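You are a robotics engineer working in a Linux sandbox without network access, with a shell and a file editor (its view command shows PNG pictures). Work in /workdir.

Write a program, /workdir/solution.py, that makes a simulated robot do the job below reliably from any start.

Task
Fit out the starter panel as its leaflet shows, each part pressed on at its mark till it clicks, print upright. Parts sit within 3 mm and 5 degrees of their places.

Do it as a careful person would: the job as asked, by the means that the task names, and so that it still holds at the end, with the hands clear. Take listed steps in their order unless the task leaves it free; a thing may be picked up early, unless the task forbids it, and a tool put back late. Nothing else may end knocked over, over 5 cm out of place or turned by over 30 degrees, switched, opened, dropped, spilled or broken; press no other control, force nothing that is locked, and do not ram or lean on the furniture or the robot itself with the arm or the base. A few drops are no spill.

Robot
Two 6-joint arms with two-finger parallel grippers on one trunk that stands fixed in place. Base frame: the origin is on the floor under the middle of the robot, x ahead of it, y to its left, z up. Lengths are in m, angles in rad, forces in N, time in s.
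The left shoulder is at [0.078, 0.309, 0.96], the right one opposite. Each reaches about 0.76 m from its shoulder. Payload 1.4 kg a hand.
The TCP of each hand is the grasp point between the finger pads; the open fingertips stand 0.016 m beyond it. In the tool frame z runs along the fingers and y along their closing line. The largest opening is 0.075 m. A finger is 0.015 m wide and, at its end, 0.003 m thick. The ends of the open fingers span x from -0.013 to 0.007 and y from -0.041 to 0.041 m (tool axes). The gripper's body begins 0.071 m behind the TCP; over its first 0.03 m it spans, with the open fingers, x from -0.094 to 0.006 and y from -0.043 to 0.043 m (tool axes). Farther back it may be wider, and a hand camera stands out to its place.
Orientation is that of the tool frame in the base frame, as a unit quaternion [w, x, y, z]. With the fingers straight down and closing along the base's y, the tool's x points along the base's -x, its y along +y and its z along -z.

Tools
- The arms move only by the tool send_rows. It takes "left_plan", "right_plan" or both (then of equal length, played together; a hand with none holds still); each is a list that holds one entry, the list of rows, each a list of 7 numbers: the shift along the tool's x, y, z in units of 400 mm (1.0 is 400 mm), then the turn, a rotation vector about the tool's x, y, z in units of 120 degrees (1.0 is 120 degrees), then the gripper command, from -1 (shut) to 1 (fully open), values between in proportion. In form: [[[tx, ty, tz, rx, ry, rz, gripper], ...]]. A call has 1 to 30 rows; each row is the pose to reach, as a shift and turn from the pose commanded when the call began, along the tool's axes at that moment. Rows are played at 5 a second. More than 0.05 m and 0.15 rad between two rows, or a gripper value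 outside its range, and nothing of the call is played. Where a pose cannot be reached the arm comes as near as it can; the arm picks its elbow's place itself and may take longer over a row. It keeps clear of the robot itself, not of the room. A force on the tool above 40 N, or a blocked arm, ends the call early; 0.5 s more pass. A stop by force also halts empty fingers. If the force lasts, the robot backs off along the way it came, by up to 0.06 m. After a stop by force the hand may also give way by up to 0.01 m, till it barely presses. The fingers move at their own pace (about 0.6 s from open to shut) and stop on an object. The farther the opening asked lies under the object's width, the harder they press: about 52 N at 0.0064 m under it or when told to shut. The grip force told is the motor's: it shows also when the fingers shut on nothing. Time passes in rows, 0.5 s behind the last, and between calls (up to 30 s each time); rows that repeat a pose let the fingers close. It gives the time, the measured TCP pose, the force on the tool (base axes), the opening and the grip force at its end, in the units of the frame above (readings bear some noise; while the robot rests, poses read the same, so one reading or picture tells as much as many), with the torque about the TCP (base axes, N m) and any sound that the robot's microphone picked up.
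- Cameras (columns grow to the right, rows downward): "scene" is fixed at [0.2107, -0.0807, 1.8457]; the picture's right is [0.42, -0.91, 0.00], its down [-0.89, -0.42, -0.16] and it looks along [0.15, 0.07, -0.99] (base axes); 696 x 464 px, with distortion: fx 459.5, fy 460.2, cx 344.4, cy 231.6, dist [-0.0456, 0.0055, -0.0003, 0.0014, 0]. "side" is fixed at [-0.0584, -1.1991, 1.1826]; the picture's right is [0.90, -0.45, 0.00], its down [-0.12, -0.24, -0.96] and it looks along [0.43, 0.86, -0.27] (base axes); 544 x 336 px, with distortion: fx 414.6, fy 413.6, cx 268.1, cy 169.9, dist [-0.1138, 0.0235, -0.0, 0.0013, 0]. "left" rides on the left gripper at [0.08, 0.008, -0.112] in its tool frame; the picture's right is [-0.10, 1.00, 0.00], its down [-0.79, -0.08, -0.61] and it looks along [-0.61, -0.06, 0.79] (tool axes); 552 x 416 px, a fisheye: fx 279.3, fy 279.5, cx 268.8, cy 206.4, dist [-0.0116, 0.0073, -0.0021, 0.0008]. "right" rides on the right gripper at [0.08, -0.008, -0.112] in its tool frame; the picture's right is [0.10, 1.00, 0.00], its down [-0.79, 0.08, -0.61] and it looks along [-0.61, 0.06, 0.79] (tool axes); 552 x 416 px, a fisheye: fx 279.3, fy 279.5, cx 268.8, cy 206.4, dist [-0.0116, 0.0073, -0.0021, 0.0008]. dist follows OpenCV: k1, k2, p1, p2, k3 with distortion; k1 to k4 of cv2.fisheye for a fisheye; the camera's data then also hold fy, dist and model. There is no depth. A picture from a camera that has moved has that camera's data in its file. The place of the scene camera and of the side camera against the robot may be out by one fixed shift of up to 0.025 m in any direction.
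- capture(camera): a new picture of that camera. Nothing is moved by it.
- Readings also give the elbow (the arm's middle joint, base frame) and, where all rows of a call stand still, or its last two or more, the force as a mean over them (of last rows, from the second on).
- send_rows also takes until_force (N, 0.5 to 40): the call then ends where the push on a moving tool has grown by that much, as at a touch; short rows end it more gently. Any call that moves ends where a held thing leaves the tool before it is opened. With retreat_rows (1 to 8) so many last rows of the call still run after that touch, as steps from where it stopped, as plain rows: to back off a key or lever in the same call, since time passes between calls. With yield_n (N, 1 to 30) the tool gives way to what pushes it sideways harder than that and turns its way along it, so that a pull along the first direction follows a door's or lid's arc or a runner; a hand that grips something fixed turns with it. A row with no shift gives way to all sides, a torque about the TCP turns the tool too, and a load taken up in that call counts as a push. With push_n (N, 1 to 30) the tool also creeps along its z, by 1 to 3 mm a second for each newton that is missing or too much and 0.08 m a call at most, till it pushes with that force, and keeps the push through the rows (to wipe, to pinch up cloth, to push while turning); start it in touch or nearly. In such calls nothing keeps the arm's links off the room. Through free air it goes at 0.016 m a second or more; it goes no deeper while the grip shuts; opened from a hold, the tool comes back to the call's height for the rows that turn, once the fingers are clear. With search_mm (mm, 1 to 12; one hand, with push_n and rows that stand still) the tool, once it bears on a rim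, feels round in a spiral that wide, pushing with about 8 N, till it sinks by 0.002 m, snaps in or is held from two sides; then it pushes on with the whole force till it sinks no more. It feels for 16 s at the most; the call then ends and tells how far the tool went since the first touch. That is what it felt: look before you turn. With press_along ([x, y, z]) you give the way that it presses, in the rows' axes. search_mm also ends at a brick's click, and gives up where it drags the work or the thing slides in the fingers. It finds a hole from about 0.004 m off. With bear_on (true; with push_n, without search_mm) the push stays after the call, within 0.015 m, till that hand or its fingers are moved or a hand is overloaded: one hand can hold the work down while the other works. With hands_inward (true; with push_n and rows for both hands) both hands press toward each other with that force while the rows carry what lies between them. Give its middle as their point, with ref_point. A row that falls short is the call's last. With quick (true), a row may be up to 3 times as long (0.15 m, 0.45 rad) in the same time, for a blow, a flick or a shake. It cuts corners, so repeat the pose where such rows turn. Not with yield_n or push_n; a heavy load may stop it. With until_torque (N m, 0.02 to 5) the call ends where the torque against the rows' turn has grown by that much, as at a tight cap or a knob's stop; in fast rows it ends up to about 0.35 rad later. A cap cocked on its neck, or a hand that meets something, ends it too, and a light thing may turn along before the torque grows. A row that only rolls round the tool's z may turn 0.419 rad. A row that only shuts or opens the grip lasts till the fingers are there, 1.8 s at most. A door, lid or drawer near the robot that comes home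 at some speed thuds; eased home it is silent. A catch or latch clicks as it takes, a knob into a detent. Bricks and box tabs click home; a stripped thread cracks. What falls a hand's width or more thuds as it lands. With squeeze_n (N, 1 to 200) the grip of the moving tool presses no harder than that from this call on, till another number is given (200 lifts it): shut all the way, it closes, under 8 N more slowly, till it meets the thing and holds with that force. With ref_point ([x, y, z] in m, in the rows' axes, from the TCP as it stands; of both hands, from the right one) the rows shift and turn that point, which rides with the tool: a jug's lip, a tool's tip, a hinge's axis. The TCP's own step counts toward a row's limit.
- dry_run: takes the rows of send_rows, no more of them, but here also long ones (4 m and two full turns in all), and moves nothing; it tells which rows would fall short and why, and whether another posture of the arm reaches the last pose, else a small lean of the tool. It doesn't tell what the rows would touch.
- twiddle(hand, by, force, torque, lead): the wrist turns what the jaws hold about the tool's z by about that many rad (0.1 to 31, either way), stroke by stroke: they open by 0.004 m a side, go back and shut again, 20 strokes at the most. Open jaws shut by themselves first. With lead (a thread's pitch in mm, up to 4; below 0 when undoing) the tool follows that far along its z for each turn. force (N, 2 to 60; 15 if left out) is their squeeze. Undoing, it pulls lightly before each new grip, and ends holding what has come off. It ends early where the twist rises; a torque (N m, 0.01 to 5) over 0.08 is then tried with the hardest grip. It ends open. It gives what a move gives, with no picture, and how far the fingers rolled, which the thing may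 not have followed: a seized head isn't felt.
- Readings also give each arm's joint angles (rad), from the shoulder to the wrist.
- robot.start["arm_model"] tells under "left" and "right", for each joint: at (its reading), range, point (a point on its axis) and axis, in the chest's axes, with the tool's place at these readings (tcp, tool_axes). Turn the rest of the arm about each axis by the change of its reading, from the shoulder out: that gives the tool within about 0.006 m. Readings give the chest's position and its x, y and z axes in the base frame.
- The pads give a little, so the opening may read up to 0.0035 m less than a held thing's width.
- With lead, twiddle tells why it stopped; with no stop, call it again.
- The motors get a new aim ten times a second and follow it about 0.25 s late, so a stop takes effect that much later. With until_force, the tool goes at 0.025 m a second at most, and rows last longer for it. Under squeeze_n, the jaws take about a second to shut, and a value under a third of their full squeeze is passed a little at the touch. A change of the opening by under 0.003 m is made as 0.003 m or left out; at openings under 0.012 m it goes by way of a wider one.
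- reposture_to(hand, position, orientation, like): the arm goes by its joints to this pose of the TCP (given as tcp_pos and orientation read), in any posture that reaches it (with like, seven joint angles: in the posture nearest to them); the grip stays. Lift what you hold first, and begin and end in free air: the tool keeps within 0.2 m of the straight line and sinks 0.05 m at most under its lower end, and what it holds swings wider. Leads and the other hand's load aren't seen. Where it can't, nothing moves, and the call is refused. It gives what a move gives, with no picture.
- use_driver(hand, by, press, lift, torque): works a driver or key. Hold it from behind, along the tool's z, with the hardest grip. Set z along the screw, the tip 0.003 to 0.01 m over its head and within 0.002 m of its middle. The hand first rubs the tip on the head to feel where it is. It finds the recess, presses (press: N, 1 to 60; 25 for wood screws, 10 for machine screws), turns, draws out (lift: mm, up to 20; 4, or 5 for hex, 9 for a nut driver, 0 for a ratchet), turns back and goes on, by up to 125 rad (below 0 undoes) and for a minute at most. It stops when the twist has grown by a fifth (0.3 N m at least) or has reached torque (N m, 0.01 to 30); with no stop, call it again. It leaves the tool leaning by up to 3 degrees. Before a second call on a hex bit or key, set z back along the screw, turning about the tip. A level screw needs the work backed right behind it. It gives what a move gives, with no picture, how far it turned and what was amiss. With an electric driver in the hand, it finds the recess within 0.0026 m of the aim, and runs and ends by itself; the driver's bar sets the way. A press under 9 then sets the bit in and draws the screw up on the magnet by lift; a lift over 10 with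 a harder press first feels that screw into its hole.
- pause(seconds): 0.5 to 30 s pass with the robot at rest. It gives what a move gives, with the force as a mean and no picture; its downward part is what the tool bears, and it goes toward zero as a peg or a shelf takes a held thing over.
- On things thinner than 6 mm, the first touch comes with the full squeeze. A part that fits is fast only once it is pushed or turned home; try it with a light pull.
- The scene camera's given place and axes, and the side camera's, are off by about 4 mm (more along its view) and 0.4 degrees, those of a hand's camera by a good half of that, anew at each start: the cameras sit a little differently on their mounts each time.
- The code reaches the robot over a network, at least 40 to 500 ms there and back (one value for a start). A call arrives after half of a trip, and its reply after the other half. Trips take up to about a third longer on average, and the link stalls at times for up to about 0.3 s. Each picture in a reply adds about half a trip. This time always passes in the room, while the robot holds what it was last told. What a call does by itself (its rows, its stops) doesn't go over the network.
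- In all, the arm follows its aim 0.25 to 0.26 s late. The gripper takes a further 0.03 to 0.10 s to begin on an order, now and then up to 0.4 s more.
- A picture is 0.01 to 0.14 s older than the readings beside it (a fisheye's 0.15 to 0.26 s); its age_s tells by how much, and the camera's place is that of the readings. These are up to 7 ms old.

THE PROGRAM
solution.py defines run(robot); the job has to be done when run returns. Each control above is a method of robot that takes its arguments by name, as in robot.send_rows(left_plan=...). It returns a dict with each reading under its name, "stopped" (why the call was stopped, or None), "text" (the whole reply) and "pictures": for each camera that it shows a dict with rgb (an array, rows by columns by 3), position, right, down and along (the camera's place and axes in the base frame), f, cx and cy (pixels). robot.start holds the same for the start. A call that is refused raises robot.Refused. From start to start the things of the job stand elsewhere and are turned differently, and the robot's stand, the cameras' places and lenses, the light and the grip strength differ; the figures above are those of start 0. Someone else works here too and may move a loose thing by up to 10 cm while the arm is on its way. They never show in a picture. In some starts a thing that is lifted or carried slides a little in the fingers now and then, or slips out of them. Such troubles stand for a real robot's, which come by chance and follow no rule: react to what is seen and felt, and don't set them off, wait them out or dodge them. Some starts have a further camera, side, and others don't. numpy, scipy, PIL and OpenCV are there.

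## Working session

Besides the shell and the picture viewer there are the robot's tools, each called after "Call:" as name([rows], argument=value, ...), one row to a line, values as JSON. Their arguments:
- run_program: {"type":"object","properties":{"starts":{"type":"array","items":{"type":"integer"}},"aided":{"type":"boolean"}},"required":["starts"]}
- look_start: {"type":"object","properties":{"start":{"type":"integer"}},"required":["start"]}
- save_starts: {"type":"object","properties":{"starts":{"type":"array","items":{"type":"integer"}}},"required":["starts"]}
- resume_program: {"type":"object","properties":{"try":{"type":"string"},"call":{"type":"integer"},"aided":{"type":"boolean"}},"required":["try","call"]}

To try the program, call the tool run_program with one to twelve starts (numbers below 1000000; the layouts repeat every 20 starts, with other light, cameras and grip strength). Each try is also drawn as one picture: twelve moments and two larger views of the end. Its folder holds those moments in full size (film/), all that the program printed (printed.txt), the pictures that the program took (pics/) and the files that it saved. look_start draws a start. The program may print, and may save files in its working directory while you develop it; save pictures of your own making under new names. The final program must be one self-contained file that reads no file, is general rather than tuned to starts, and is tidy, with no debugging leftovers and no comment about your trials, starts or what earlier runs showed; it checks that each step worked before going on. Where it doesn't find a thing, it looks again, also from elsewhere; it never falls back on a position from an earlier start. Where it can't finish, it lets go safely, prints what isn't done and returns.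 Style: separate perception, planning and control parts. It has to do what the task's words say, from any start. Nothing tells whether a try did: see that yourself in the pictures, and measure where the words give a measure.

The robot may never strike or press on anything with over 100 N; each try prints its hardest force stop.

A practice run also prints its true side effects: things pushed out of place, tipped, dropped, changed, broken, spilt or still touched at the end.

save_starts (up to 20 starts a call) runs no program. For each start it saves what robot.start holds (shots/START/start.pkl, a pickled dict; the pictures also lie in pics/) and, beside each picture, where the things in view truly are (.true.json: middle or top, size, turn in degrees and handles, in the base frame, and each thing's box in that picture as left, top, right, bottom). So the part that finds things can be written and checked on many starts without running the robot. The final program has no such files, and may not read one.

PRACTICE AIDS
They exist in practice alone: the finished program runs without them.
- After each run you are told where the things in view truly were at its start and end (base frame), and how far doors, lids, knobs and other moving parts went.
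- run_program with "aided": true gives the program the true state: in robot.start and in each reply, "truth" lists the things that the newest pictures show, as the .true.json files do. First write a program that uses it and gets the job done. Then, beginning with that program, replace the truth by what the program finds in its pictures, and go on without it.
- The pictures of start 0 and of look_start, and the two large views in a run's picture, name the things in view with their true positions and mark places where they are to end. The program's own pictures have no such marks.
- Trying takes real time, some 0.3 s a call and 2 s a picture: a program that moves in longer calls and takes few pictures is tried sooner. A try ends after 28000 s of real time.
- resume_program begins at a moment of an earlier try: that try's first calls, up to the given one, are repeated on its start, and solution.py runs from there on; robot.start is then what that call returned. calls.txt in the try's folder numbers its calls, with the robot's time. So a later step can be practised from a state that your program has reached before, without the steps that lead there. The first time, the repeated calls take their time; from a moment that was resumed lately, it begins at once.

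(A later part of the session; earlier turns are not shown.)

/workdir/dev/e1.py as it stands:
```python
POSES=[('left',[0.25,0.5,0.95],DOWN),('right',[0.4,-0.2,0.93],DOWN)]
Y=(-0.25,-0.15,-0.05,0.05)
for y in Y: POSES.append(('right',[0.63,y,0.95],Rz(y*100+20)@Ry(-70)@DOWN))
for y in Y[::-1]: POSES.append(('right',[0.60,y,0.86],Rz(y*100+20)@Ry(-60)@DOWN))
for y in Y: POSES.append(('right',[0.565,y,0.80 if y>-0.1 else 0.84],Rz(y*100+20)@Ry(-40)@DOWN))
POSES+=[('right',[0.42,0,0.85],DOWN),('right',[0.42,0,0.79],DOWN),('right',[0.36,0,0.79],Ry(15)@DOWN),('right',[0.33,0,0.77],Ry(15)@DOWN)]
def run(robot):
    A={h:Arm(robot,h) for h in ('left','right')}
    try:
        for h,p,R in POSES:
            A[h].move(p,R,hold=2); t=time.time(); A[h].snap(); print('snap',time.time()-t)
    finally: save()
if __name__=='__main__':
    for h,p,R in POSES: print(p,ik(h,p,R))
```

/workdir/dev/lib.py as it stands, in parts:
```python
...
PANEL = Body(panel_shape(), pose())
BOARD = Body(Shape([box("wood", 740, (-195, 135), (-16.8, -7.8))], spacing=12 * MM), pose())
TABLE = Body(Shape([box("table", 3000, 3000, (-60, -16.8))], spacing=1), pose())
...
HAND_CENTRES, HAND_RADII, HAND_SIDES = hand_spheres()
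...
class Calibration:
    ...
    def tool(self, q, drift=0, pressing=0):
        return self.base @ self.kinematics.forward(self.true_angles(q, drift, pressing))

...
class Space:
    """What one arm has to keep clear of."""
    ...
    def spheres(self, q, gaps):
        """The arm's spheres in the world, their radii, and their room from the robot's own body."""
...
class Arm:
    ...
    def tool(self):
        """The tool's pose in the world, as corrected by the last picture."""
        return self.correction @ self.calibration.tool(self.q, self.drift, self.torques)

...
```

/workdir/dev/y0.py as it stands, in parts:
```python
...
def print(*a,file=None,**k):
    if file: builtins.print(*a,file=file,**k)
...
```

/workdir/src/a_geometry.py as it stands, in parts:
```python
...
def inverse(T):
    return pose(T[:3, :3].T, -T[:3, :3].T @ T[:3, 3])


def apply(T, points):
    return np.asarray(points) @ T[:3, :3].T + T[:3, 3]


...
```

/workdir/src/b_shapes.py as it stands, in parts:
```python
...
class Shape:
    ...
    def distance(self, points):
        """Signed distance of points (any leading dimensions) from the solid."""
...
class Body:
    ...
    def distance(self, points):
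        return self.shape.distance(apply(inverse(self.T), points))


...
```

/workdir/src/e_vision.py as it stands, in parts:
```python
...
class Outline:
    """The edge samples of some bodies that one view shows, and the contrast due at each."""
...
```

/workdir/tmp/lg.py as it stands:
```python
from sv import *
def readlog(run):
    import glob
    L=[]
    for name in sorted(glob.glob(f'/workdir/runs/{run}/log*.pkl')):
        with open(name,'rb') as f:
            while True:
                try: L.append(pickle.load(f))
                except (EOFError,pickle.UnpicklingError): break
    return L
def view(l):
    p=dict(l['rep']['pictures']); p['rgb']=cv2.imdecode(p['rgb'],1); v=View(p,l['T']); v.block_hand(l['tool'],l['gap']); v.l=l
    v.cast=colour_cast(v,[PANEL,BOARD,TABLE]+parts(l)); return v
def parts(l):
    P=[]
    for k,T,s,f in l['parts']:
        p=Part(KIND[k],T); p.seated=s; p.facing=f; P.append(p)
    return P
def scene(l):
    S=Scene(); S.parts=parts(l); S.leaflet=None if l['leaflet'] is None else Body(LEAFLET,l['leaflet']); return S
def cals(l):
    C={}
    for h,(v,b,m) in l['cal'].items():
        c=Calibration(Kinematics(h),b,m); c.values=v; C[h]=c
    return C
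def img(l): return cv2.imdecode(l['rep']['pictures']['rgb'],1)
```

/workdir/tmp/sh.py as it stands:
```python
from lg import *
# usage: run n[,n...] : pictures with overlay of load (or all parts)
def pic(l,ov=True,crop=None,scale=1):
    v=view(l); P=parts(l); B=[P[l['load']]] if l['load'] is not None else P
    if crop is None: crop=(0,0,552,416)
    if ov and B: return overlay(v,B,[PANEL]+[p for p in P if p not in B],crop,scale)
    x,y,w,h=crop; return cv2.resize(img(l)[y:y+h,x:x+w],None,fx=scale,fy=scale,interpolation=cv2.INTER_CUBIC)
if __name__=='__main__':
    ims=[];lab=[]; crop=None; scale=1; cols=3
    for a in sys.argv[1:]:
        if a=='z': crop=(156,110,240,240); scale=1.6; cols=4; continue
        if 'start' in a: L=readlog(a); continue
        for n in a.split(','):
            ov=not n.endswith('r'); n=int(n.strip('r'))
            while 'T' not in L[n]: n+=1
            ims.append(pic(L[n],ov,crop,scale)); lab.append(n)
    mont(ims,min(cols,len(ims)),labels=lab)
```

View /workdir/tmp/a.png

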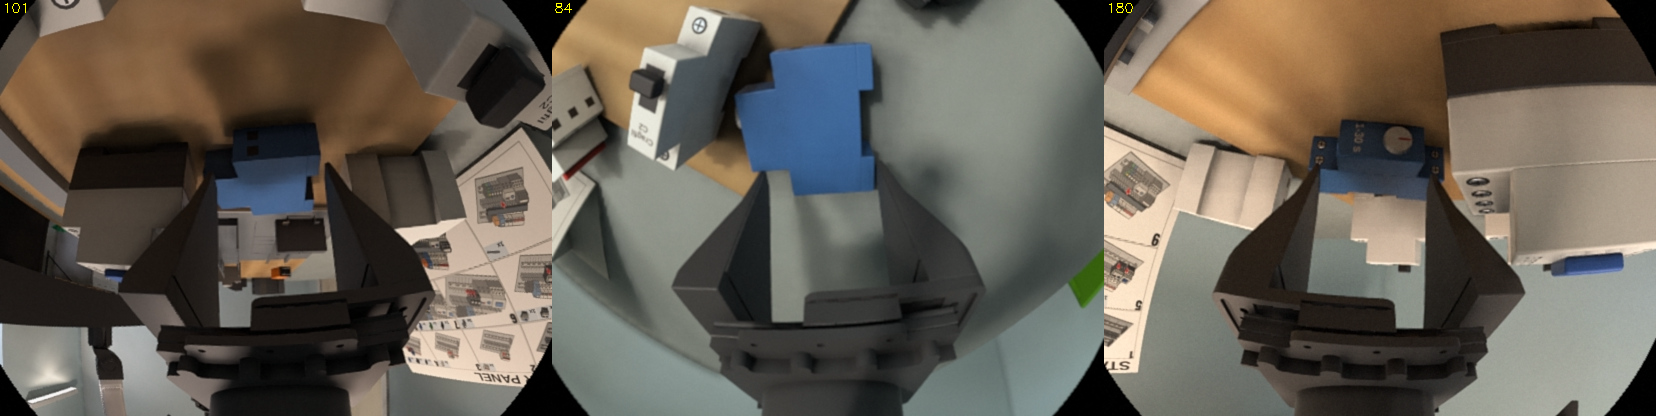

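```bash
cd /workdir/tmp; cat > b1.py <<'E'
from lg import *
np.set_printoptions(precision=1)
for a in sys.argv[1:]:
    if 'start' in a: L=readlog(a); print(a); continue
    n=int(a); k=n
    while 'T' not in L[k]: k-=1
    l=L[k]; h=l['cam']; c=cals(l)[h]; S=scene(l); corr=l['tool']@inverse(c.tool(l['q'],l['drift']))
    for m in range(k+1,n+6):
        e=L[m].get('follow') or L[m].get('nudge')
        if not e: continue
        q=e[4]; r=L[m]['rep']; gap=r[h+'_finger_gap']; tool=corr@c.tool(q)
        ce,ra,own=Space(c,[]).spheres(q[None],gap); ce=apply(corr,ce[0]); ra=np.r_[HAND_RADII,ra[len(HAND_RADII):]]
        o=[]
        for b,nm in [(p,p.kind.name) for p in S.parts]+[(PANEL,'panel'),(BOARD,'board'),(TABLE,'table'),(S.leaflet,'leaflet')]:
            d=b.distance(ce)-ra; i=d.argmin(); o.append((d[i]*1000,nm,apply(inverse(tool),ce[i])*1000))
        o.sort(key=lambda x:x[0]); print(m,'err',(e[2]-q)*1000,'own %.0f'%(own[0]*1000),'F',np.array(r[h+'_wrist_force']),'M',np.array(r[h+'_wrist_torque'])*10,*['%.1f %s %s'%x for x in o[:3]],q)
E
python b1.py 015_start49 101 015_start50 79 84 180
```

```text
015_start49
102 err [  1.6  19.1   0.8 -28.6  17.8  -0. ] own 30 F [-8.1  0.7  8.3] M [ 0.   3.4 -0.2] 2.4 timer [ -5.7 -31.3  14.5] 7.7 contactor [-11.1 -35.3 -15. ] 12.2 wide breaker [-30.9  34.1  -6. ] [ 0.1  0.6  2.1  0.3  1.  -1.3]
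103 err [ -0.2  18.9  -0.  -27.9  16.6   1. ] own 30 F [-5.6  1.8  8.9] M [-1.3  3.3 -0.7] 2.0 timer [ -5.7 -31.3  14.5] 7.3 contactor [-11.1 -35.3 -15. ] 12.2 wide breaker [-30.9  34.1  -6. ] [ 0.1  0.6  2.1  0.3  1.  -1.3]
104 err [  0.   18.8   0.2 -27.5  17.   -0.7] own 30 F [-6.   1.1  7.7] M [-0.9  2.9 -1.3] 1.9 timer [ -5.7 -31.3  14.5] 7.3 contactor [-11.1 -35.3 -15. ] 12.2 wide breaker [-30.9  34.1  -6. ] [ 0.1  0.6  2.1  0.3  1.  -1.3]
105 err [  0.   18.7  -0.1 -27.2  16.7  -0. ] own 30 F [-7.7  0.6  9.2] M [-1.3  2.9 -1.2] 1.9 timer [ -5.7 -31.4  14.5] 7.2 contactor [-11.1 -35.5 -15. ] 12.1 wide breaker [-30.9  34.2  -6. ] [ 0.1  0.6  2.1  0.3  1.  -1.3]
015_start50
80 err [ -0.1 -14.4  38.2 -42.8   9.7  -3.1] own 30 F [3.9 1.  5.1] M [-0.4  1.3 -0.5] 0.4 timer [  5.3 -31.7  14.5] 21.0 table [-5.7 31.7 14.5] 23.0 board [  5.3 -31.7  14.5] [-0.2  1.2  0.9  1.   1.4  0.3]
81 err [ -0.    1.6  10.8 -22.3   8.6  -2.3] own 30 F [-1.8 -0.8  2. ] M [-1.4  0.4  0.3] 0.8 timer [  5.3 -31.7  14.5] 21.8 table [-5.7 31.7 14.5] 23.4 board [  5.3 -31.7  14.5] [-0.2  1.2  0.9  1.1  1.4  0.3]
82 err [ -0.2  -0.1  13.7 -24.6   9.4  -0.1] own 30 F [9.  2.3 0.6] M [-1.8  0.6  0. ] 0.7 timer [  5.3 -31.7  14.5] 21.7 table [-5.7 31.7 14.5] 23.3 board [  5.3 -31.7  14.5] [-0.2  1.2  0.9  1.1  1.4  0.3]
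83 err [  0.   -0.1  13.3 -24.2   9.7   0. ] own 30 F [8.7 1.7 2.8] M [-1.7  0.4  0. ] 0.7 timer [  5.3 -31.7  14.5] 21.7 table [-5.7 31.7 14.5] 23.3 board [  5.3 -31.7  14.5] [-0.2  1.2  0.9  1.1  1.4  0.3]
85 err [  2.7  16.8  32.1 -54.6  20.9   9.9] own 30 F [-11.8  -1.9   9.3] M [-2.  -0.6  0. ] -0.2 timer [  5.3 -31.7  14.5] 19.3 table [-5.7 31.7 14.5] 22.0 board [  5.3 -31.7  14.5] [-0.2  1.2  0.9  1.1  1.4  0.3]
86 err [ -0.   25.5  19.2 -40.8  18.8   5.2] own 30 F [-12.3  -1.5   7.8] M [-2.4 -1.6 -1.3] 0.6 timer [  5.3 -31.7  14.5] 19.7 table [-5.7 31.7 14.5] 22.2 board [  5.3 -31.7  14.5] [-0.2  1.2  0.9  1.1  1.4  0.3]
87 err [  0.   24.6  20.9 -40.7  17.4   4.2] own 30 F [-11.8  -2.1   8.6] M [-2.6 -1.7 -0.7] 1.1 timer [  5.3 -31.7  14.5] 19.7 table [-5.7 31.7 14.5] 22.1 board [  5.3 -31.7  14.5] [-0.2  1.2  0.9  1.1  1.4  0.3]
88 err [  1.   33.6   4.5 -28.1  19.1   3.4] own 30 F [-12.8  -3.3   8.8] M [-2.4 -0.9 -1. ] 1.1 timer [-5.7 31.7 14.5] 19.8 table [-5.7 31.7 14.5] 22.4 board [  5.3 -31.7  14.5] [-0.2  1.2  0.8  1.1  1.4  0.3]
181 err [  1.5  26.3 -28.3  10.2   4.5  -0.3] own 30 F [-10.3 -10.1   3.6] M [0.6 0.5 0.3] 2.8 timer [-5.7 31.3 14.5] 3.7 contactor [ -3.8  40.3 -53. ] 12.9 panel [  84.    0. -117.] [ 0.8  1.3  0.7  0.5  1.4 -0.1]
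182 err [ 1.1 12.5  1.7 -0.4 -1.   0.1] own 30 F [-0.9 -0.2  2.3] M [-1.3  0.2 -0.8] 2.7 timer [-5.7 31.3 14.5] 6.3 contactor [ -3.8  40.3 -53. ] 12.9 panel [  84.   -0. -117.] [ 0.8  1.3  0.7  0.5  1.4 -0.1]
183 err [ 0.9 13.   0.8 -0.2 -2.8 -0.4] own 30 F [-4.2 -3.5  3.6] M [-1.3  0.2 -0.9] 2.6 timer [ -5.7 -31.3  14.5] 6.4 contactor [ -3.8  40.3 -53. ] 12.8 panel [  84.   -0. -117.] [ 0.8  1.3  0.7  0.5  1.4 -0.1]
184 err [-0.5 14.1 -1.8  1.5 -6.4  0.1] own 30 F [1.5 1.3 3.6] M [-0.9  0.3 -0.8] 2.5 timer [-5.7 31.3 14.5] 6.3 contactor [ -3.8  40.3 -53. ] 12.6 panel [  84.   -0. -117.] [ 0.8  1.3  0.7  0.5  1.4 -0.1]
```

```bash
cd /workdir/tmp; grep -n -B22 -A6 "SETBACK something" ../runs/015_start45/out.txt | head -60 | cut -c1-200; python q4.py 015_start45 378,401 | cut -c1-200
```

```text
134-   goal [-0.3  0.   0.   0.   0.   0. ] leeway 45.9
135-f3.8 4.4 1.9     #363 m0.78 e1.3   at [-0.3  0.8  0.8  4.5 -2.4  0.8] 1.2
136-f4.8 3.4 2.1 1.0 0.8 1.7 1.5     #371 m0.79 e1.8   at [ 0.   0.4  1.1 -2.6  2.6  2.3] 0.5
137-   low [-0.   0.3  6.9 -7.4 -0.7  2.5]
138-   variant True
139-   F12 [ 0.9  1.1  7.  -5.9 -4.9 -1.1]
140-   F18 [  2.6  -0.7   0.3  -5.  -13.7   2.4]
141-   F25 [  2.7  -0.2   0.7  -2.2 -13.3   3.8]
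142-   F31 [  3.3  -2.6  -0.8  -5.3 -15.2   7.6]
143-    #379 m0.76 e6.2   stuck [  6.1  -0.5  -0.9  -6.4 -22.   -4.2] bias 0.0
144-f6.8     #382 m0.78 e1.2      load ['0.72', '0.72', '0.73'] [ -0.1  -0.1  -0.    2.5 -26.   -0.6]
145-   goal [-0.3  0.   0.   0.   0.   0. ] leeway 45.9
146-f3.8 4.5 3.3 3.1 2.2     #387 m0.80 e0.9   at [ 0.2  2.9  1.4 10.7 -3.1 -5.3] 3.3
147-f3.4 2.0 1.2 1.7 1.0 0.5     #393 m0.79 e0.6   at [-0.2  0.2  0.9 -1.   6.5  1.1] 0.4
148-   low [-0.5  0.1  7.5 -5.5  4.1  1.7]
149-   variant False
150-   F12 [ 0.4  0.7  6.7 -9.9 -1.1 -2.6]
151-   F18 [-2.2  0.1  3.7 -8.4  3.8  3. ]
152-   F25 [-5.   0.4  2.4 -5.9 12.7  8.7]
153-    #399 m0.76 e2.9   stuck [ -1.8  -0.2   1.6 -10.9   3.9   2.7] bias -5.0
154-f41.5     #401 m0.27 e0.0      load ['0.71', '0.72', '0.72'] [ 0.2 -0.  -0.3 -0.1 -4.   0.9]
155-   goal [-0.3  0.   0.   0.   0.   0. ] leeway 45.9
156:f22.4 28.0 27.7 27.1 26.8   SETBACK something is in the way of the right hand
157-   !! 407 {'heard': 'pop'} None
158-f11.3     #408 m0.22 e0.0      load ['0.74', '0.74', '0.74'] [ 0.1  0.1 -0.2  3.7  8.5  0. ]
159-f1.9 f5.0 5.9 6.0 5.9 5.9 f2.4     #420 m0.28 e0.0      confirm overload relay 0.15 moved 11.5 9.0
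160-  SETBACK the overload relay didn't stay as it was set down
161-STEP 7 overload relay right press cost 4.5 at [209.1 -37.9  40.8] up [-0.2 -0.   1. ] z [ 0.1  0.3 -1. ] pad [ 0.   0.  58.9] y [ 0. -1. -0.] # 420 cpu 60 min 22
162-f1.1     #422 m0.26 e0.0      confirm overload relay 0.27 moved 14.3 11.8
--
193-      confirm grey terminal 0.42 moved 0.3 0.4
194-      confirm orange relay 0.31 moved 3.7 16.2
195-      confirm grey terminal 0.82 moved 0.1 0.1
196-      confirm grey terminal 0.80 moved 0.0 0.2
197-      confirm green terminal 0.69 moved 0.1 0.2
198-      confirm blue terminal 0.60 moved 0.5 0.8
199-STEP 8 grey terminal right down cost 17.6 at [ 118.1 -145.5   -1.9] up [-1.  0.  0.] z [-0.  0. -1.] pad [-5.9  0.  21.1] y [0. 1. 0.] # 535 cpu 172 min 28
200-f2.3 f4.1     #539 m0.58 e0.6      confirm grey terminal 0.83 moved 0.2 0.2
201-f1.9 1.9     #541 m0.47 e0.9      confirm grey terminal 0.67 moved 0.4 0.1
202-f1.3 1.3    gap 49.0 of 49.8
203-f0.7     #545 m0.51 e0.6      load ['0.74', '0.74', '0.74'] [ 0.3  0.3  0.  -4.9  2.4  0.9]
204-   then False 16.0 [234.3 -86.3  -1.9] z [ 0. -0. -1.]
205-f1.9 f0.4 0.4     #549 m0.19 e0.0   at [-0.1 -0.3  0.3 -6.4 -3.   0.3] 0.5
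206-f1.7     #555 m0.17 e0.0      confirm grey terminal 0.81 moved 0.6 1.8
207-STEP 8 grey terminal right down cost 13.2 at [254.5 -95.1  -1.9] up [-1.  0.  0.] z [-0.8  0.1 -0.6] pad [-3.6  0.  26.3] y [ 0. -1.  0.] # 555 cpu 225 min 30
208-f2.8     #558 m0.38 e0.0      confirm grey terminal 0.77 moved 3.1 0.2
209-f2.2 2.3     #560 m0.40 e0.0      confirm grey terminal 0.59 moved 1.3 0.8
210-f1.8 1.8    gap 49.3 of 49.8
211-f0.9     #564 m0.34 e0.0      load ['0.65', '0.64', '0.76'] [-0.5  0.1 -0.2 -1.3 20.8  5.5]
212-   then True 1.8 [ 12.9 -72.    0.4] z [-0.6 -0.  -0.8]
213-f3.2     #567 m0.74 e0.7      load ['0.74', '0.75', '0.77'] [ -0.2   0.1  -0.2   2.  -19.2  -5. ]
214-   goal [0.3 0.  0.  0.  0.  0. ] leeway 91.5
215:f37.2 38.3 37.3 39.2 40.2   SETBACK something is in the way of the right hand
216-f1.1     #574 m0.75 e1.1      load ['0.78', '0.78', '0.78'] [-0.   0.   0.1 -2.7 -2.4  3.5]
217-f5.1 f52.1 55.3 56.8 56.7 56.2    !! 582 {} stopped in row 3 (right hand): the force on the tool passed its limit at 42 N (the readings are from after the stop); the commanded pose is now the meas
218-  SETBACK the right arm fell short: stopped in row 3 (right hand): the force on the tool passed its limit at 42 N (the readings are from after the stop); the commanded pose is now the measured one
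219-f2.4     #586 m0.16 e0.0      load ['0.78', '0.81', '0.76'] [-0.2  0.1  0.1  0.4 -0.6 -3.6]
220-f10.2 f49.9 52.7 54.5 54.8 54.9    !! 592 {} stopped in row 4 (right hand): the force on the tool passed its limit at 52 N (the readings are from after the stop); the commanded pose is now the mea
221-  SETBACK the right arm fell short: stopped in row 4 (right hand): the force on the tool passed its limit at 52 N (the readings are from after the stop); the commanded pose is now the measured one
378   read [  2.9  -5.4  -4.8] true [  6.2  -0.0  -0.6] -90.0 0 ask -31 Fz 25  
379   seen [ -1.1   1.2  10.5] true [  6.2  -0.0  -0.6] -90.0 0 
380   read [  4.1  -1.5  51.2] true [  4.2  -3.0  51.4] -89.0 2 ask 0 Fz -6  
381 f read [  3.9  -1.6  51.9] true [  4.2  -3.0  52.4] -89.0 3 ask 0 Fz -6  
382   seen [  1.4  -2.7  52.5] true [  4.2  -3.0  52.4] -89.0 3 
383 f read [  1.4   1.6  17.1] true [  5.2   4.0  18.4] -91.0 1 ask 0 Fz 3  
384 n read [  2.0   1.4  16.7] true [  4.2   3.0  17.4] -91.0 1 ask 0 Fz -3  
385 n read [  2.4   1.6  16.2] true [  4.2   3.0  16.4] -91.0 1 ask 0 Fz -3  
386 n read [  2.8   0.8  15.9] true [  5.2   2.0  16.4] -90.0 1 ask 0 Fz -4  
387   seen [  3.9   2.9  16.3] true [  5.2   2.0  16.4] -90.0 1 
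388 f read [ -3.2   3.5  12.2] true [ -1.8   3.0  12.4] -90.0 1 ask 0 Fz 0  
389 n read [ -2.8   2.6  10.8] true [ -1.8   2.0  11.4] -90.0 1 ask 0 Fz 2  
390 n read [ -3.5   2.8  11.4] true [ -1.8   2.0  11.4] -90.0 1 ask 0 Fz -3  
391 n read [ -2.2   1.4  10.7] true [ -0.8   1.0  10.4] -90.0 0 ask 0 Fz -2  
392 n read [ -1.6   2.3  10.3] true [ -0.8   1.0  10.4] -90.0 0 ask 0 Fz -2  
393   seen [ -2.3   1.4  10.3] true [ -0.8   1.0  10.4] -90.0 0 
394 n read [ -2.2  -0.2   7.5] true [  0.2   1.0   8.4] -90.0 0 ask 0 Fz 1  
395   read [ -0.2  -0.4   6.8] true [  1.2  -0.0   7.4] -90.0 0 ask 0 Fz -1  
396   read [  0.7   0.7   6.8] true [  1.2  -0.0   7.4] -90.0 0 ask 0 Fz -3  
397 n read [ -2.0   0.3   3.7] true [  0.2  -0.0   3.4] -90.0 0 ask -12 Fz 9  
398 n read [ -4.9   0.4   2.4] true [ -0.8  -0.0   1.4] -90.0 0 ask -18 Fz 16  
399   seen [ -2.3   1.4  10.3] true [ -0.8  -0.0   1.4] -90.0 0 
400 f read [ 23.3 -13.8  11.3] true [ 21.2 -15.0   8.4] -87.0 5 ask 0 Fz -20  
401   seen [ 23.0 -14.2  11.9] true [ 21.2 -15.0   8.4] -87.0 5 
```

```bash
cd /workdir/tmp; cat q3.py; python q3.py -b ../runs/015* | cut -c1-220
```

```text
import sys,re,pickle,numpy as np
def vec(s): return np.array(s.split(),float)
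def attempts(run):
    A=[]; cur=None; n=0
    for l in open(run+'/out.txt'):
        m=re.search(r'#(\d+)',l)
        if m: n=int(m.group(1))
        m=re.search(r"load \['([\d.]+)",l)
        if m: lm=float(m.group(1))
        if l.startswith('STEP'): w=l.split(); step=int(w[1]); hand='L' if ' left ' in l else 'R'; cur=None; k=0
        m=re.search(r'then True (\S+) .* z \[(.*?)\]',l)
        if m: z=vec(m.group(2))
        m=re.search(r'goal \[(.*?)\] leeway (\S+)',l)
        if m: goal=vec(m.group(1)); lee=float(m.group(2))
        m=re.search(r' at \[(.*?)\] ([\d.]+)$',l)
        if m and not l.startswith('STEP'): at=float(m.group(2)); atv=vec(m.group(1))
        m=re.search(r' low \[(.*?)\]',l)
        if m: cur=dict(run=run,step=step,hand=hand,n=n,z=z,at=at,atv=atv,low=vec(m.group(1)),F=[],ok=False,goal=goal,k=k,lm=lm,lee=lee); A.append(cur); k+=1
        m=re.search(r' F(\d+) \[(.*?)\]',l)
        if m and cur: cur['F'].append(vec(m.group(2)))
        if 'variant' in l and cur: cur['v']='True' in l
        m=re.search(r'stuck \[(.*?)\] bias (\S+)',l)
        if m and cur: cur['stuck']=vec(m.group(1)); cur['bias']=float(m.group(2))
        if 'click at' in l and cur: cur['ok']=True
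        m=re.search(r'SEATED.*\[(.*?)\]',l)
        if m and cur: cur['end']=vec(m.group(1))
    return A
def show(a):
    F=a['F']; s=' '.join('%.1f,%.1f,%.0f'%tuple(f[:3]) for f in F)
    print('%2d%s%d #%d z(%.1f,%.1f) g%.1f l%.1f at%.1f m%.2f low %.1f,%.1f,%.0f| %s r(%d,%d,%d) %s'%(a['step'],a['hand'],a['k'],a['n'],*a['z'][:2],a['goal'][0],a['lee'],a['at'],a['lm'],*a['low'][:3],s,*(F[-1] if F else a['low'])[3:],'OK %.1f,%.1f'%tuple(a.get('end',[9,9])[:2]) if a['ok'] else 'no %s b%s'%(a.get('stuck',np.zeros(3))[:3],a.get('bias'))),'BA'[not a.get('v')])
if __name__=='__main__':
    bad='-b' in sys.argv; st=[int(x) for a in sys.argv if a[:2]=='-s' for x in a[2:].split(',')]
    runs=[a for a in sys.argv[1:] if a[0]!='-']
    if '-t' in sys.argv:
        for run in runs:
            A=attempts(run); print(run[-7:],' '.join('%d%s:%d'%(s,[a for a in A if a['step']==s][-1]['hand'],sum(a['step']==s for a in A)) for s in sorted({a['step'] for a in A})))
    else:
      for run in runs:
        print(run)
        for a in attempts(run):
            if bad and a['ok'] or st and a['step'] not in st: continue
            show(a)
../runs/015_start42
 9R0 #330 z(-0.5,0.0) g-0.3 l0.5 at0.4 m0.67 low 0.9,-0.1,6| 0.4,0.5,7 1.1,0.5,4 1.1,0.5,2 2.3,-1.1,-1 r(-3,-10,-3) no [ 3.3  0.2 -1.3] b0.0 A
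10R0 #382 z(-0.5,0.0) g0.2 l0.1 at0.7 m0.64 low 1.6,0.0,6| 2.6,0.3,6 6.2,0.7,-1 r(2,-32,-8) no [ 7.  -0.1 -1.2] b0.0 B
13R0 #536 z(-0.7,0.0) g-0.9 l0.1 at0.6 m0.83 low 0.1,-0.5,5| 1.3,0.1,5 4.4,0.0,-1 4.1,0.4,-1 3.6,0.6,-0 r(-3,-5,-12) no [ 4.4  0.  -2. ] b0.0 A
../runs/015_start44
 4R0 #257 z(-0.3,0.0) g-0.3 l0.4 at0.6 m0.87 low 1.0,-0.7,5| 0.7,1.0,6 4.3,1.0,-0 4.5,0.6,-1 r(4,-33,-4) no [ 5.5 -0.1 -0.5] b0.0 B
10R0 #489 z(-0.8,-0.0) g-0.6 l0.1 at0.5 m0.79 low 1.6,-0.5,4| -0.2,0.6,6 4.4,1.1,1 5.2,-0.5,-0 r(-2,-21,0) no [ 3.4 -0.2  0.4] b0.0 A
11R0 #552 z(-0.8,0.0) g-0.1 l0.1 at0.7 m0.82 low 0.3,-0.5,4| -0.3,0.1,5 -1.0,0.7,3 0.1,-0.4,1 -0.0,-2.4,-1 r(-6,0,6) no [-0.2 -0.   0.5] b0.0 B
12R0 #592 z(-0.7,0.0) g-0.1 l0.1 at0.7 m0.84 low 1.7,-1.7,4| 1.0,1.0,6 3.7,0.2,-1 4.2,-2.0,-2 3.9,-2.6,-1 r(-9,-23,-1) no [ 4.8  0.1 -2. ] b0.0 B
12R1 #617 z(-0.7,0.0) g-0.1 l0.1 at1.7 m0.89 low 1.7,-0.2,5| 0.8,0.1,6 2.3,0.2,-1 1.9,-0.8,-1 1.1,-0.4,-1 r(-6,-7,1) no [ 2.9 -0.2 -1.9] b-5.0 A
13R0 #690 z(-0.7,-0.0) g-0.9 l0.1 at0.8 m0.93 low 0.9,-0.2,6| 2.1,0.7,6 4.8,-0.2,1 r(4,-12,0) no [ 4.1 -0.1  0. ] b0.0 A
../runs/015_start45
 3L0 #155 z(0.6,-0.0) g-0.3 l90.3 at2.1 m0.71 low 0.9,1.4,6| 0.6,-1.4,7 -3.6,-0.5,-0 -2.8,0.6,-0 -2.2,0.4,0 r(-6,8,-4) no [-6.8 -0.1 -1.5] b0.0 A
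 7R0 #371 z(-0.7,0.0) g-0.3 l45.9 at0.5 m0.76 low -0.0,0.3,7| 0.9,1.1,7 2.6,-0.7,0 2.7,-0.2,1 3.3,-2.6,-1 r(-5,-15,7) no [ 6.1 -0.5 -0.9] b0.0 B
 7R1 #393 z(-0.7,0.0) g-0.3 l45.9 at0.4 m0.72 low -0.5,0.1,8| 0.4,0.7,7 -2.2,0.1,4 -5.0,0.4,2 r(-5,12,8) no [-1.8 -0.2  1.6] b-5.0 A
10R0 #656 z(-0.0,0.0) g-0.3 l116.7 at1.0 m0.63 low 2.1,-2.2,3| 1.7,-0.8,3 -3.5,5.0,-0 r(10,7,-15) no [-3.2  5.  -0.3] b0.0 B
10R1 #674 z(-0.0,0.0) g-0.3 l116.7 at1.1 m0.59 low 2.0,-1.6,3| -0.9,0.9,3 4.6,-2.1,-1 r(-11,-22,0) no [ 4.9 -2.1 -0.9] b2.0 A
10R2 #692 z(-0.0,0.0) g-0.3 l116.7 at0.8 m0.58 low 1.9,-2.4,2| 1.9,-0.4,3 -36.4,7.3,0 r(31,127,7) no [-36.1   7.3   0. ] b-5.0 B
10R3 #709 z(-0.0,0.0) g-0.3 l116.7 at0.9 m0.68 low 2.0,-1.9,4| 1.1,-0.8,4 3.4,2.6,-1 3.4,2.6,-1 3.1,1.9,-1 r(11,-23,-12) no [ 4.9  0.2 -3.1] b2.0 B
10R4 #728 z(-0.0,0.0) g-0.3 l116.7 at0.5 m0.64 low 1.6,-1.6,4| 1.4,0.8,4 -5.9,2.8,-1 r(2,16,-4) no [-5.6  2.8 -0.8] b-5.0 A
10R0 #778 z(-0.0,-0.0) g0.3 l116.7 at0.7 m0.69 low 2.9,-2.7,0| 1.8,-2.6,0 2.8,-4.1,-0 3.1,-4.0,-0 3.0,-4.7,-0 r(-28,-11,1) no [ 3.3 -4.7 -0.4] b0.0 A
10R1 #794 z(-0.0,-0.0) g0.3 l116.7 at0.5 m0.66 low 1.5,-1.5,5| 0.4,-0.8,4 -6.2,5.3,-0 r(7,15,15) no [-5.9  5.3 -0.2] b-4.9 A
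10R2 #809 z(-0.0,-0.0) g0.3 l116.7 at1.0 m0.75 low 1.5,-1.2,5| 1.2,-1.0,6 2.4,1.5,-0 2.2,0.7,-0 2.3,0.5,-1 r(0,-19,-21) no [ 3.  -0.7 -1.7] b2.0 A
10R3 #827 z(-0.0,-0.0) g0.3 l116.7 at0.5 m0.73 low 0.6,-0.7,5| -1.0,-0.6,6 -0.2,-0.6,-0 -0.3,-1.2,-0 -0.2,-1.4,-0 r(-12,-3,4) no [-0.  -2.9 -1.3] b-2.5 A
10R4 #847 z(-0.0,-0.0) g0.3 l116.7 at1.0 m0.75 low 1.3,-1.8,4| 1.5,-0.1,4 -3.2,4.2,0 -3.7,3.8,-1 -4.2,2.9,-1 r(1,7,-7) no [-4.1  2.7 -0.8] b-2.5 A
10R0 #894 z(-0.0,0.0) g0.3 l116.7 at0.8 m0.62 low 1.6,-1.3,5| 1.7,-1.1,3 0.9,0.8,-1 0.8,0.5,-1 0.4,-0.3,-1 r(-9,-8,-19) no [-0.2 -0.8 -1.5] b0.0 A
../runs/015_start46
 3L0 #129 z(0.5,0.0) g-0.3 l90.3 at1.1 m0.71 low 0.0,-1.1,7| 1.4,-0.9,8 -8.7,1.1,-2 r(0,21,5) no [-9.5  0.1 -0.3] b0.0 B
 4L0 #202 z(0.4,-0.0) g0.3 l0.9 at0.6 m0.85 low 0.2,0.6,7| 0.9,0.8,9 1.2,-1.0,4 3.1,-1.5,2 3.5,-2.2,2 r(3,-2,-4) no [ 2.4 -3.6  2.1] b0.0 B
../runs/015_start48
 3L0 #96 z(-0.0,0.3) g-0.3 l90.3 at0.5 m0.69 low -0.3,-0.5,7| 1.3,0.5,9 -3.7,0.8,-1 -3.4,0.6,-1 -4.4,-0.4,-2 r(-6,16,-9) no [-4.2  0.3 -0.7] b0.0 B
 3L1 #117 z(-0.0,0.3) g-0.3 l90.3 at1.0 m0.70 low 0.8,1.2,8| 0.3,0.2,10 3.9,0.1,1 3.9,0.7,0 3.6,0.1,0 r(-1,-6,-6) no [ 3.   0.6 -0.5] b2.0 B
 3L2 #140 z(-0.0,0.3) g-0.3 l90.3 at0.4 m0.68 low -0.1,0.6,6| 1.1,0.4,7 -6.9,2.0,-1 r(-2,22,-3) no [-7.2  0.1 -0.7] b-2.6 B
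 4R0 #219 z(-0.3,0.0) g-0.3 l0.1 at0.8 m0.85 low 1.6,0.4,6| 1.9,1.4,7 1.6,-1.2,5 1.4,-1.7,5 1.3,-3.1,3 r(-14,-4,4) no [ 2.8 -2.   5.1] b0.0 A
 4R1 #245 z(-0.3,0.0) g-0.3 l0.1 at1.4 m0.89 low 2.8,-0.9,2| 1.9,0.8,4 3.6,0.3,-2 3.5,0.7,-2 3.9,-0.9,-3 r(-10,-20,0) no [ 4.4 -0.2 -1.6] b0.0 B
12R0 #978 z(-0.6,0.0) g0.3 l0.5 at0.6 m0.85 low 0.9,0.3,5| 0.6,0.8,6 0.5,0.4,3 1.3,-1.4,-1 1.1,-2.4,-1 r(-13,11,0) no [ 2.5  0.1 -1. ] b0.0 A
../runs/015_start49
 3R0 #167 z(-0.8,-0.0) g-0.3 l90.3 at0.4 m0.74 low -0.3,-0.8,7| -0.3,1.3,9 3.8,0.5,0 4.1,-0.5,-0 3.6,-1.4,-2 r(-5,-9,-4) no [ 5.1 -0.2 -1.3] b0.0 A
 9R0 #481 z(-0.8,-0.0) g0.3 l0.8 at0.7 m0.84 low -1.2,-0.1,6| -1.0,0.3,6 -1.7,0.1,5 1.2,-2.2,-0 2.5,-2.9,-3 r(-10,-7,7) no [ 2.7 -0.5  0.1] b0.0 A
10R0 #551 z(-0.8,-0.0) g-0.9 l0.1 at0.5 m0.75 low 1.0,-1.1,6| 1.2,-0.1,7 5.0,0.8,1 r(-1,-20,-16) no [5.5 0.2 0.6] b0.0 B
10R1 #566 z(-0.8,-0.0) g-0.9 l0.1 at0.3 m0.89 low 1.3,-0.7,5| -1.1,0.4,8 -1.9,0.8,6 -1.9,0.8,4 1.1,-0.9,-0 r(0,-10,11) no [ 1.  -0.4  0.4] b-5.0 A
10R2 #583 z(-0.8,-0.0) g-0.9 l0.1 at0.3 m0.87 low 1.2,-0.5,6| 2.2,1.4,7 0.5,0.7,1 0.9,0.3,0 1.2,-1.2,-0 r(5,-7,-5) no [ 1.1 -5.8 -2.6] b-5.0 B
10R3 #615 z(-0.8,-0.0) g-0.9 l0.1 at1.0 m0.85 low 2.5,-0.0,6| 0.4,0.6,8 3.3,1.0,1 3.4,0.6,0 3.7,-1.5,-2 r(0,-12,2) no [ 3.  -6.1 -2.7] b-5.0 A
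11R0 #697 z(-0.8,-0.0) g-0.8 l0.1 at0.5 m0.86 low 1.2,-0.7,5| -0.9,-0.1,8 3.3,0.1,1 4.5,0.4,1 5.2,-2.0,-1 r(-3,-12,3) no [ 4.4 -0.1  0.4] b0.0 A
12R0 #743 z(-0.7,0.0) g-0.1 l0.1 at0.7 m0.91 low 0.4,0.0,6| 1.0,0.8,7 4.3,1.0,0 4.1,1.4,0 4.4,-1.2,-0 r(-4,-12,2) no [ 5.1 -0.1 -1. ] b0.0 A
13R0 #824 z(-0.7,0.0) g-0.1 l0.1 at0.4 m0.87 low 0.7,-0.6,7| 0.7,0.2,8 5.3,0.6,0 r(-5,-23,-8) no [ 5.2 -0.3 -0.3] b0.0 A
../runs/015_start50
 3R0 #251 z(-0.8,0.0) g-0.3 l90.3 at0.5 m0.66 low -0.2,-1.2,7| -0.4,0.9,9 1.7,2.4,9 1.7,3.2,10 2.2,1.8,10 r(-23,8,-13) no [1.8 1.1 6.6] b0.0 A
../runs/015_start51
 4L0 #373 z(0.0,0.3) g-0.3 l112.8 at0.8 m0.82 low -0.6,-0.4,5| 0.7,1.8,10 1.8,2.3,6 3.1,2.5,7 3.7,2.2,7 r(0,-4,-1) no [ 4.5 -0.4  5.2] b0.0 A
 4L1 #392 z(0.0,0.3) g-0.3 l112.8 at0.7 m0.82 low -0.7,-0.2,3| 1.8,2.4,9 3.3,2.5,7 4.1,3.1,8 4.4,3.0,7 r(0,-9,-1) no [ 5.4 -0.5  5.3] b0.0 A
 4L2 #420 z(0.0,0.3) g-0.3 l112.8 at1.1 m0.75 low 0.3,-0.1,4| 4.4,1.4,10 4.9,2.0,4 r(9,3,6) no [ 4.  -0.2  2.5] b0.0 B
 4L3 #443 z(0.0,0.3) g-0.3 l112.8 at0.5 m0.69 low -0.9,-0.7,4| 2.3,1.7,8 5.2,1.9,8 r(2,-3,0) no [-1.8 -2.8  5.7] b-5.0 A
 4L4 #469 z(0.0,0.3) g-0.3 l112.8 at0.9 m0.81 low -0.2,1.0,6| 5.0,3.9,13 r(4,-12,-8) no [ 4.5  4.7 13.3] b-5.0 B
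 4L0 #506 z(0.0,0.3) g-0.3 l112.8 at0.4 m0.82 low -0.5,-0.8,4| 1.8,1.4,6 5.0,3.0,7 r(10,-8,0) no [-0.4 -0.4  5.4] b0.0 A
 5R0 #561 z(-0.1,0.0) g0.3 l0.4 at1.4 m0.84 low 1.7,-0.7,4| 2.2,0.5,5 -0.1,1.0,-1 -0.2,0.8,-0 0.2,-0.9,-2 r(-2,0,3) no [ 0.9  0.2 -0.2] b0.0 B
 5R1 #587 z(-0.1,0.0) g0.3 l0.4 at2.2 m0.83 low 2.2,0.8,5| 1.6,1.2,6 -0.9,0.9,-0 -0.5,0.8,-1 -0.5,-0.7,-2 r(-1,2,3) no [ 1.   0.2 -0.2] b-1.3 B
../runs/015_start52
 4R0 #156 z(-0.4,0.0) g0.2 l0.1 at0.3 m0.81 low 1.0,-1.0,4| 0.7,-0.3,5 6.0,1.2,1 r(4,-32,0) no [ 6.8 -0.2 -0.2] b0.0 B
 9R0 #501 z(-0.5,-0.0) g0.3 l0.1 at0.6 m0.76 low 1.7,-0.4,5| -1.6,0.5,6 4.6,1.6,0 r(10,-21,-3) no [ 5.7 -0.3 -0.7] b0.0 A
11R0 #660 z(-0.6,-0.0) g-0.3 l0.1 at0.6 m0.77 low 2.2,-0.6,4| -0.8,0.7,6 5.0,2.3,0 r(6,-23,5) no [ 5.3 -0.4 -0.4] b0.0 B
../runs/015_start53
10R0 #434 z(-0.7,0.0) g-0.3 l0.1 at0.6 m0.76 low 0.2,-0.1,6| 0.3,0.6,7 -0.2,0.4,2 1.0,-0.1,-1 1.0,-2.0,-2 r(-11,-11,-10) no [0. 0. 0.] bNone B
10R0 #469 z(-0.5,0.0) g-0.3 l0.1 at0.3 m0.65 low 0.7,-0.6,6| 1.1,0.2,7 4.8,0.5,-1 r(-11,-23,-12) no [ 5.5 -0.1 -0.8] b0.0 A
```

```bash
cd /workdir/tmp; cat > r1.py <<'E'
from lg import *
import glob
for run in sorted(glob.glob('/workdir/runs/01[45]_*')):
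    run=os.path.basename(run); L=readlog(run); o=[]; n=0
    for l in L:
        if 'T' not in l: continue
        n+=1
        if l['match']<.5 and not (run=='015_start45' and l['n']>450):
            v=view(l); P=parts(l); ol=Outline(v,[PANEL,BOARD],[TABLE]+P); op=Outline(v,[PANEL],[TABLE,BOARD]+P)
            o.append('#%d m%.2f w%d/%d (%d,%d,%d)%s'%(l['n'],l['match'],op.weight.sum(),ol.weight.sum(),*(l['tool'][:3,3]*1000),'L'*(l['load'] is not None)))
    print(run,n,*o,sep=' | ')
E
python r1.py | cut -c1-1500
```

```text
014_start40 | 0
014_start41 | 246 | #70 m0.49 w113/152 (395,120,167)
014_start42 | 313
014_start43 | 0
014_start44 | 341 | #369 m0.47 w201/226 (235,-139,58) | #371 m0.48 w137/153 (232,-138,23)
014_start45 | 303 | #356 m0.44 w209/233 (279,-16,56) | #358 m0.47 w145/161 (280,-14,23) | #364 m0.45 w145/171 (275,-15,59)L | #1203 m0.00 w0/0 (377,-280,630)L
014_start46 | 236 | #228 m0.50 w58/97 (-436,-5,27)
014_start47 | 330
014_start48 | 0
014_start49 | 0
015_start42 | 163 | #444 m0.46 w217/242 (232,-138,60)
015_start44 | 212 | #90 m0.00 w0/0 (-462,114,58) | #92 m0.00 w0/0 (-464,118,24) | #98 m0.00 w0/0 (-465,112,62)L | #101 m0.00 w0/0 (-464,106,113)L | #108 m0.49 w34/40 (-257,3,25)L | #291 m0.50 w213/236 (236,-139,59) | #429 m0.48 w177/202 (277,-11,45)
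015_start45 | 271 | #401 m0.27 w218/240 (22,-83,80)L | #408 m0.22 w254/276 (17,-76,129)L | #420 m0.28 w80/95 (202,-61,118) | #422 m0.26 w292/318 (206,-44,126) | #424 m0.17 w588/631 (200,-18,158) | #426 m0.24 w341/386 (263,42,158) | #428 m0.20 w507/555 (260,-38,148) | #430 m0.20 w658/720 (157,-43,150) | #432 m0.20 w513/557 (184,40,155) | #434 m0.18 w680/721 (35,-16,176) | #436 m0.22 w427/478 (114,41,176) | #438 m0.50 w648/714 (67,-93,175) | #440 m0.24 w745/807 (-40,-92,175) | #442 m0.15 w745/776 (22,63,147) | #444 m0.24 w88/126 (236,147,168)
015_start46 | 188 | #661 m0.50 w164/185 (379,7,18)
015_start48 | 275 | #767 m0.49 w100/107 (265,53,27) | #771 m0.47 w221/237 (261,54,60)L
015_start49 | 219 | #591 m0.44 w155/166 (52,-77,25)L | #623 m0.44 w152/164 (54,-77,25)L
015_start50 | 207 | #386 m0.45 w83/90 (331,27,18)L | #388 m0.41 w94/101 (331,24,19)L | #543 m0.48 w191/210 (212,67,25)
015_start51 | 249 | #381 m0.44 w325/331 (46,68,36)L | #400 m0.42 w326/333 (46,69,36)L | #425 m0.48 w323/329 (46,70,32)L | #450 m0.43 w342/370 (55,76,90)L | #673 m0.49 w305/325 (148,-73,58) | #675 m0.41 w163/176 (146,-71,27)
015_start52 | 242 | #604 m0.49 w104/123 (-213,52,23)L | #606 m0.49 w99/120 (-210,51,23)L
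015_start53 | 184 | #69 m0.48 w30/62 (352,117,171) | #386 m0.45 w215/251 (322,37,57) | #392 m0.49 w169/202 (321,38,56)L | #523 m0.47 w166/203 (299,8,24)
```

```bash
cd /workdir/tmp; cat e1.py; echo ------; cat e2.py; echo -----; cat e3.py; echo ----; cat e4.py; ls /tmp/*.pkl 2>/dev/null | head; du -sh ../runs; df -h /workdir | tail -1
```

```text
# cache: pictures on which a loose part was confirmed, and those with in-hand fits
from lg import *
from q4 import world
import re,glob
C=[];H=[]
for run in sys.argv[1:]:
    L=readlog(run); W=world(L); L={l['n']:l for l in L}; n=0
    for s in open(f'/workdir/runs/{run}/out.txt'):
        m=re.search(r'#(\d+) m\S+ e\S+\s+(confirm (.*?) ([\d.]+) moved|load \[)',s)
        if not m or int(m.group(1)) not in L or s.count('#')>1: continue
        l=L[int(m.group(1))]
        if 'T' not in l: continue
        P=parts(l); pad=apply(l['tool'],PAD)
        if m.group(3):
            c=[i for i,p in enumerate(P) if p.kind.name==m.group(3)]; i=min(c,key=lambda i:np.linalg.norm(P[i].middle-pad))
        else: i=l['load']
        p=P[i]; tr=[t for t in l['rep']['truth'] if NAMES.get(t['name']) is p.kind]
        if not tr: continue
        t=min(tr,key=lambda t:np.linalg.norm(apply(inverse(W),t['centre'])-p.middle)); c=apply(inverse(W),t['centre'])
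        l={k:l[k] for k in ('n','T','tool','gap','parts','leaflet','load')}|{'rep':{'pictures':l['rep']['pictures']}}
        (C if m.group(3) else H).append((run,l,i,c,t.get('tilt',0)))
print(len(C),len(H)); pickle.dump(C,open('/tmp/e_C.pkl','wb')); pickle.dump(H,open('/tmp/e_H.pkl','wb'))
------
from lg import *
import collections
mode=sys.argv[1]; tag=sys.argv[2]; R=[]
for run,l,i,c,tt in pickle.load(open(f'/tmp/e_{mode}.pkl','rb')):
    S=scene(l); p=S.parts[i]; v=view(l); tilt=lambda:np.degrees(np.arccos(np.clip(p.T[2,2],-1,1)))
    e0=(p.middle-c)*1000; t0=tilt()-tt
    if mode=='C':
        M=[]; import libn; libn.note=lambda *a,**k:M.append(a); ok=S.confirm([v],p); m=float(M[-1][2])
    else:
        M=[]; import libn; libn.note=lambda *a,**k:M.append(a); ok=S.track_load(v,l['tool'],p); m=max(map(float,M[-1][1]))
    R.append((run,l['n'],p.kind.name,p.seated,e0,t0,(p.middle-c)*1000,tilt()-tt,m,ok))
pickle.dump(R,open(f'/tmp/r_{mode}_{tag}.pkl','wb'))
-----
import sys,pickle,numpy as np
np.set_printoptions(precision=1,suppress=True)
mode=sys.argv[1]; A={t:pickle.load(open(f'/tmp/r_{mode}_{t}.pkl','rb')) for t in sys.argv[2:] if t[0]!='-'}
N=lambda e:np.linalg.norm(e)
for k in sorted({r[2] for r in list(A.values())[0]})+['']:
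    s='%-15s'%k
    for j,(t,R) in enumerate(A.items()):
        R=[r for r in R if k in r[2] and N(r[4])<15]
        if j==0: s+='n%3d before %.2f %.2f'%(len(R),np.sqrt(np.mean([N(r[4])**2 for r in R])),np.sqrt(np.mean([r[5]**2 for r in R])))
        s+=' | %s %.2f %.2f bad %2d m %.2f/%.2f no %d'%(t,np.sqrt(np.mean([N(r[6])**2 for r in R])),np.sqrt(np.mean([r[7]**2 for r in R])),sum(N(r[6])>3 or abs(r[7])>3 for r in R),np.mean([r[8] for r in R]),np.percentile([r[8] for r in R],5),sum(not r[9] for r in R))
    print(s)
if '-v' in sys.argv:
    for r in list(A.values())[-1]:
        if N(r[4])<15 and (N(r[6])>3.5 or abs(r[7])>3.5 or not r[9]): print(r[0][2:3],r[0][9:],r[1],r[2][:10],'S'*r[3],r[4],'%.0f'%r[5],'>',r[6],'%.0f'%r[7],'m%.2f'%r[8])
----
from lg import *
ims=[];lab=[]
mode=sys.argv[1]; want=sys.argv[2:]
for run,l,i,c,tt in pickle.load(open(f'/tmp/e_{mode}.pkl','rb')):
    if f"{run[9:]}-{l['n']}" not in want: continue
    S=scene(l); p=S.parts[i]; v=view(l); others=S.backdrop(p)
    if mode=='C':
        q=copy.copy(p); m=verify([v],q,others,1,.15); f=Fit([v],[q],nearby(q,others),shift(q.middle),np.full(6,1e-4)); print(l['n'],'%.2f match %.2f paint %.2f overlap %.1f'%(m,f.match,paint_match([v],q,others),overlap(q,others)*1000),(q.middle-c)*1000)
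    else: q=p; S.track_load(v,l['tool'],q)
    u=v.project(q.middle).astype(int); crop=(u[0]-48,u[1]-48,96,96)
    ims+=[overlay(v,[q],others,crop,4),cv2.resize(img(l)[crop[1]:crop[1]+96,crop[0]:crop[0]+96],None,fx=4,fy=4,interpolation=cv2.INTER_CUBIC)]; lab+=[l['n']]*2
mont(ims,4,labels=lab)
/tmp/q17.pkl
/tmp/r_C_n2.pkl
/tmp/r_C_n3.pkl
/tmp/r_C_old.pkl
/tmp/r_H_n1.pkl
/tmp/r_H_n2.pkl
/tmp/r_H_old.pkl
1.7G	../runs
/dev/vda        252G  3.3G   78G   4% /
```

```bash
cd /workdir/tmp; python sh.py 015_start51 373,381,400,425,450,469
```

```text
(no output)
```

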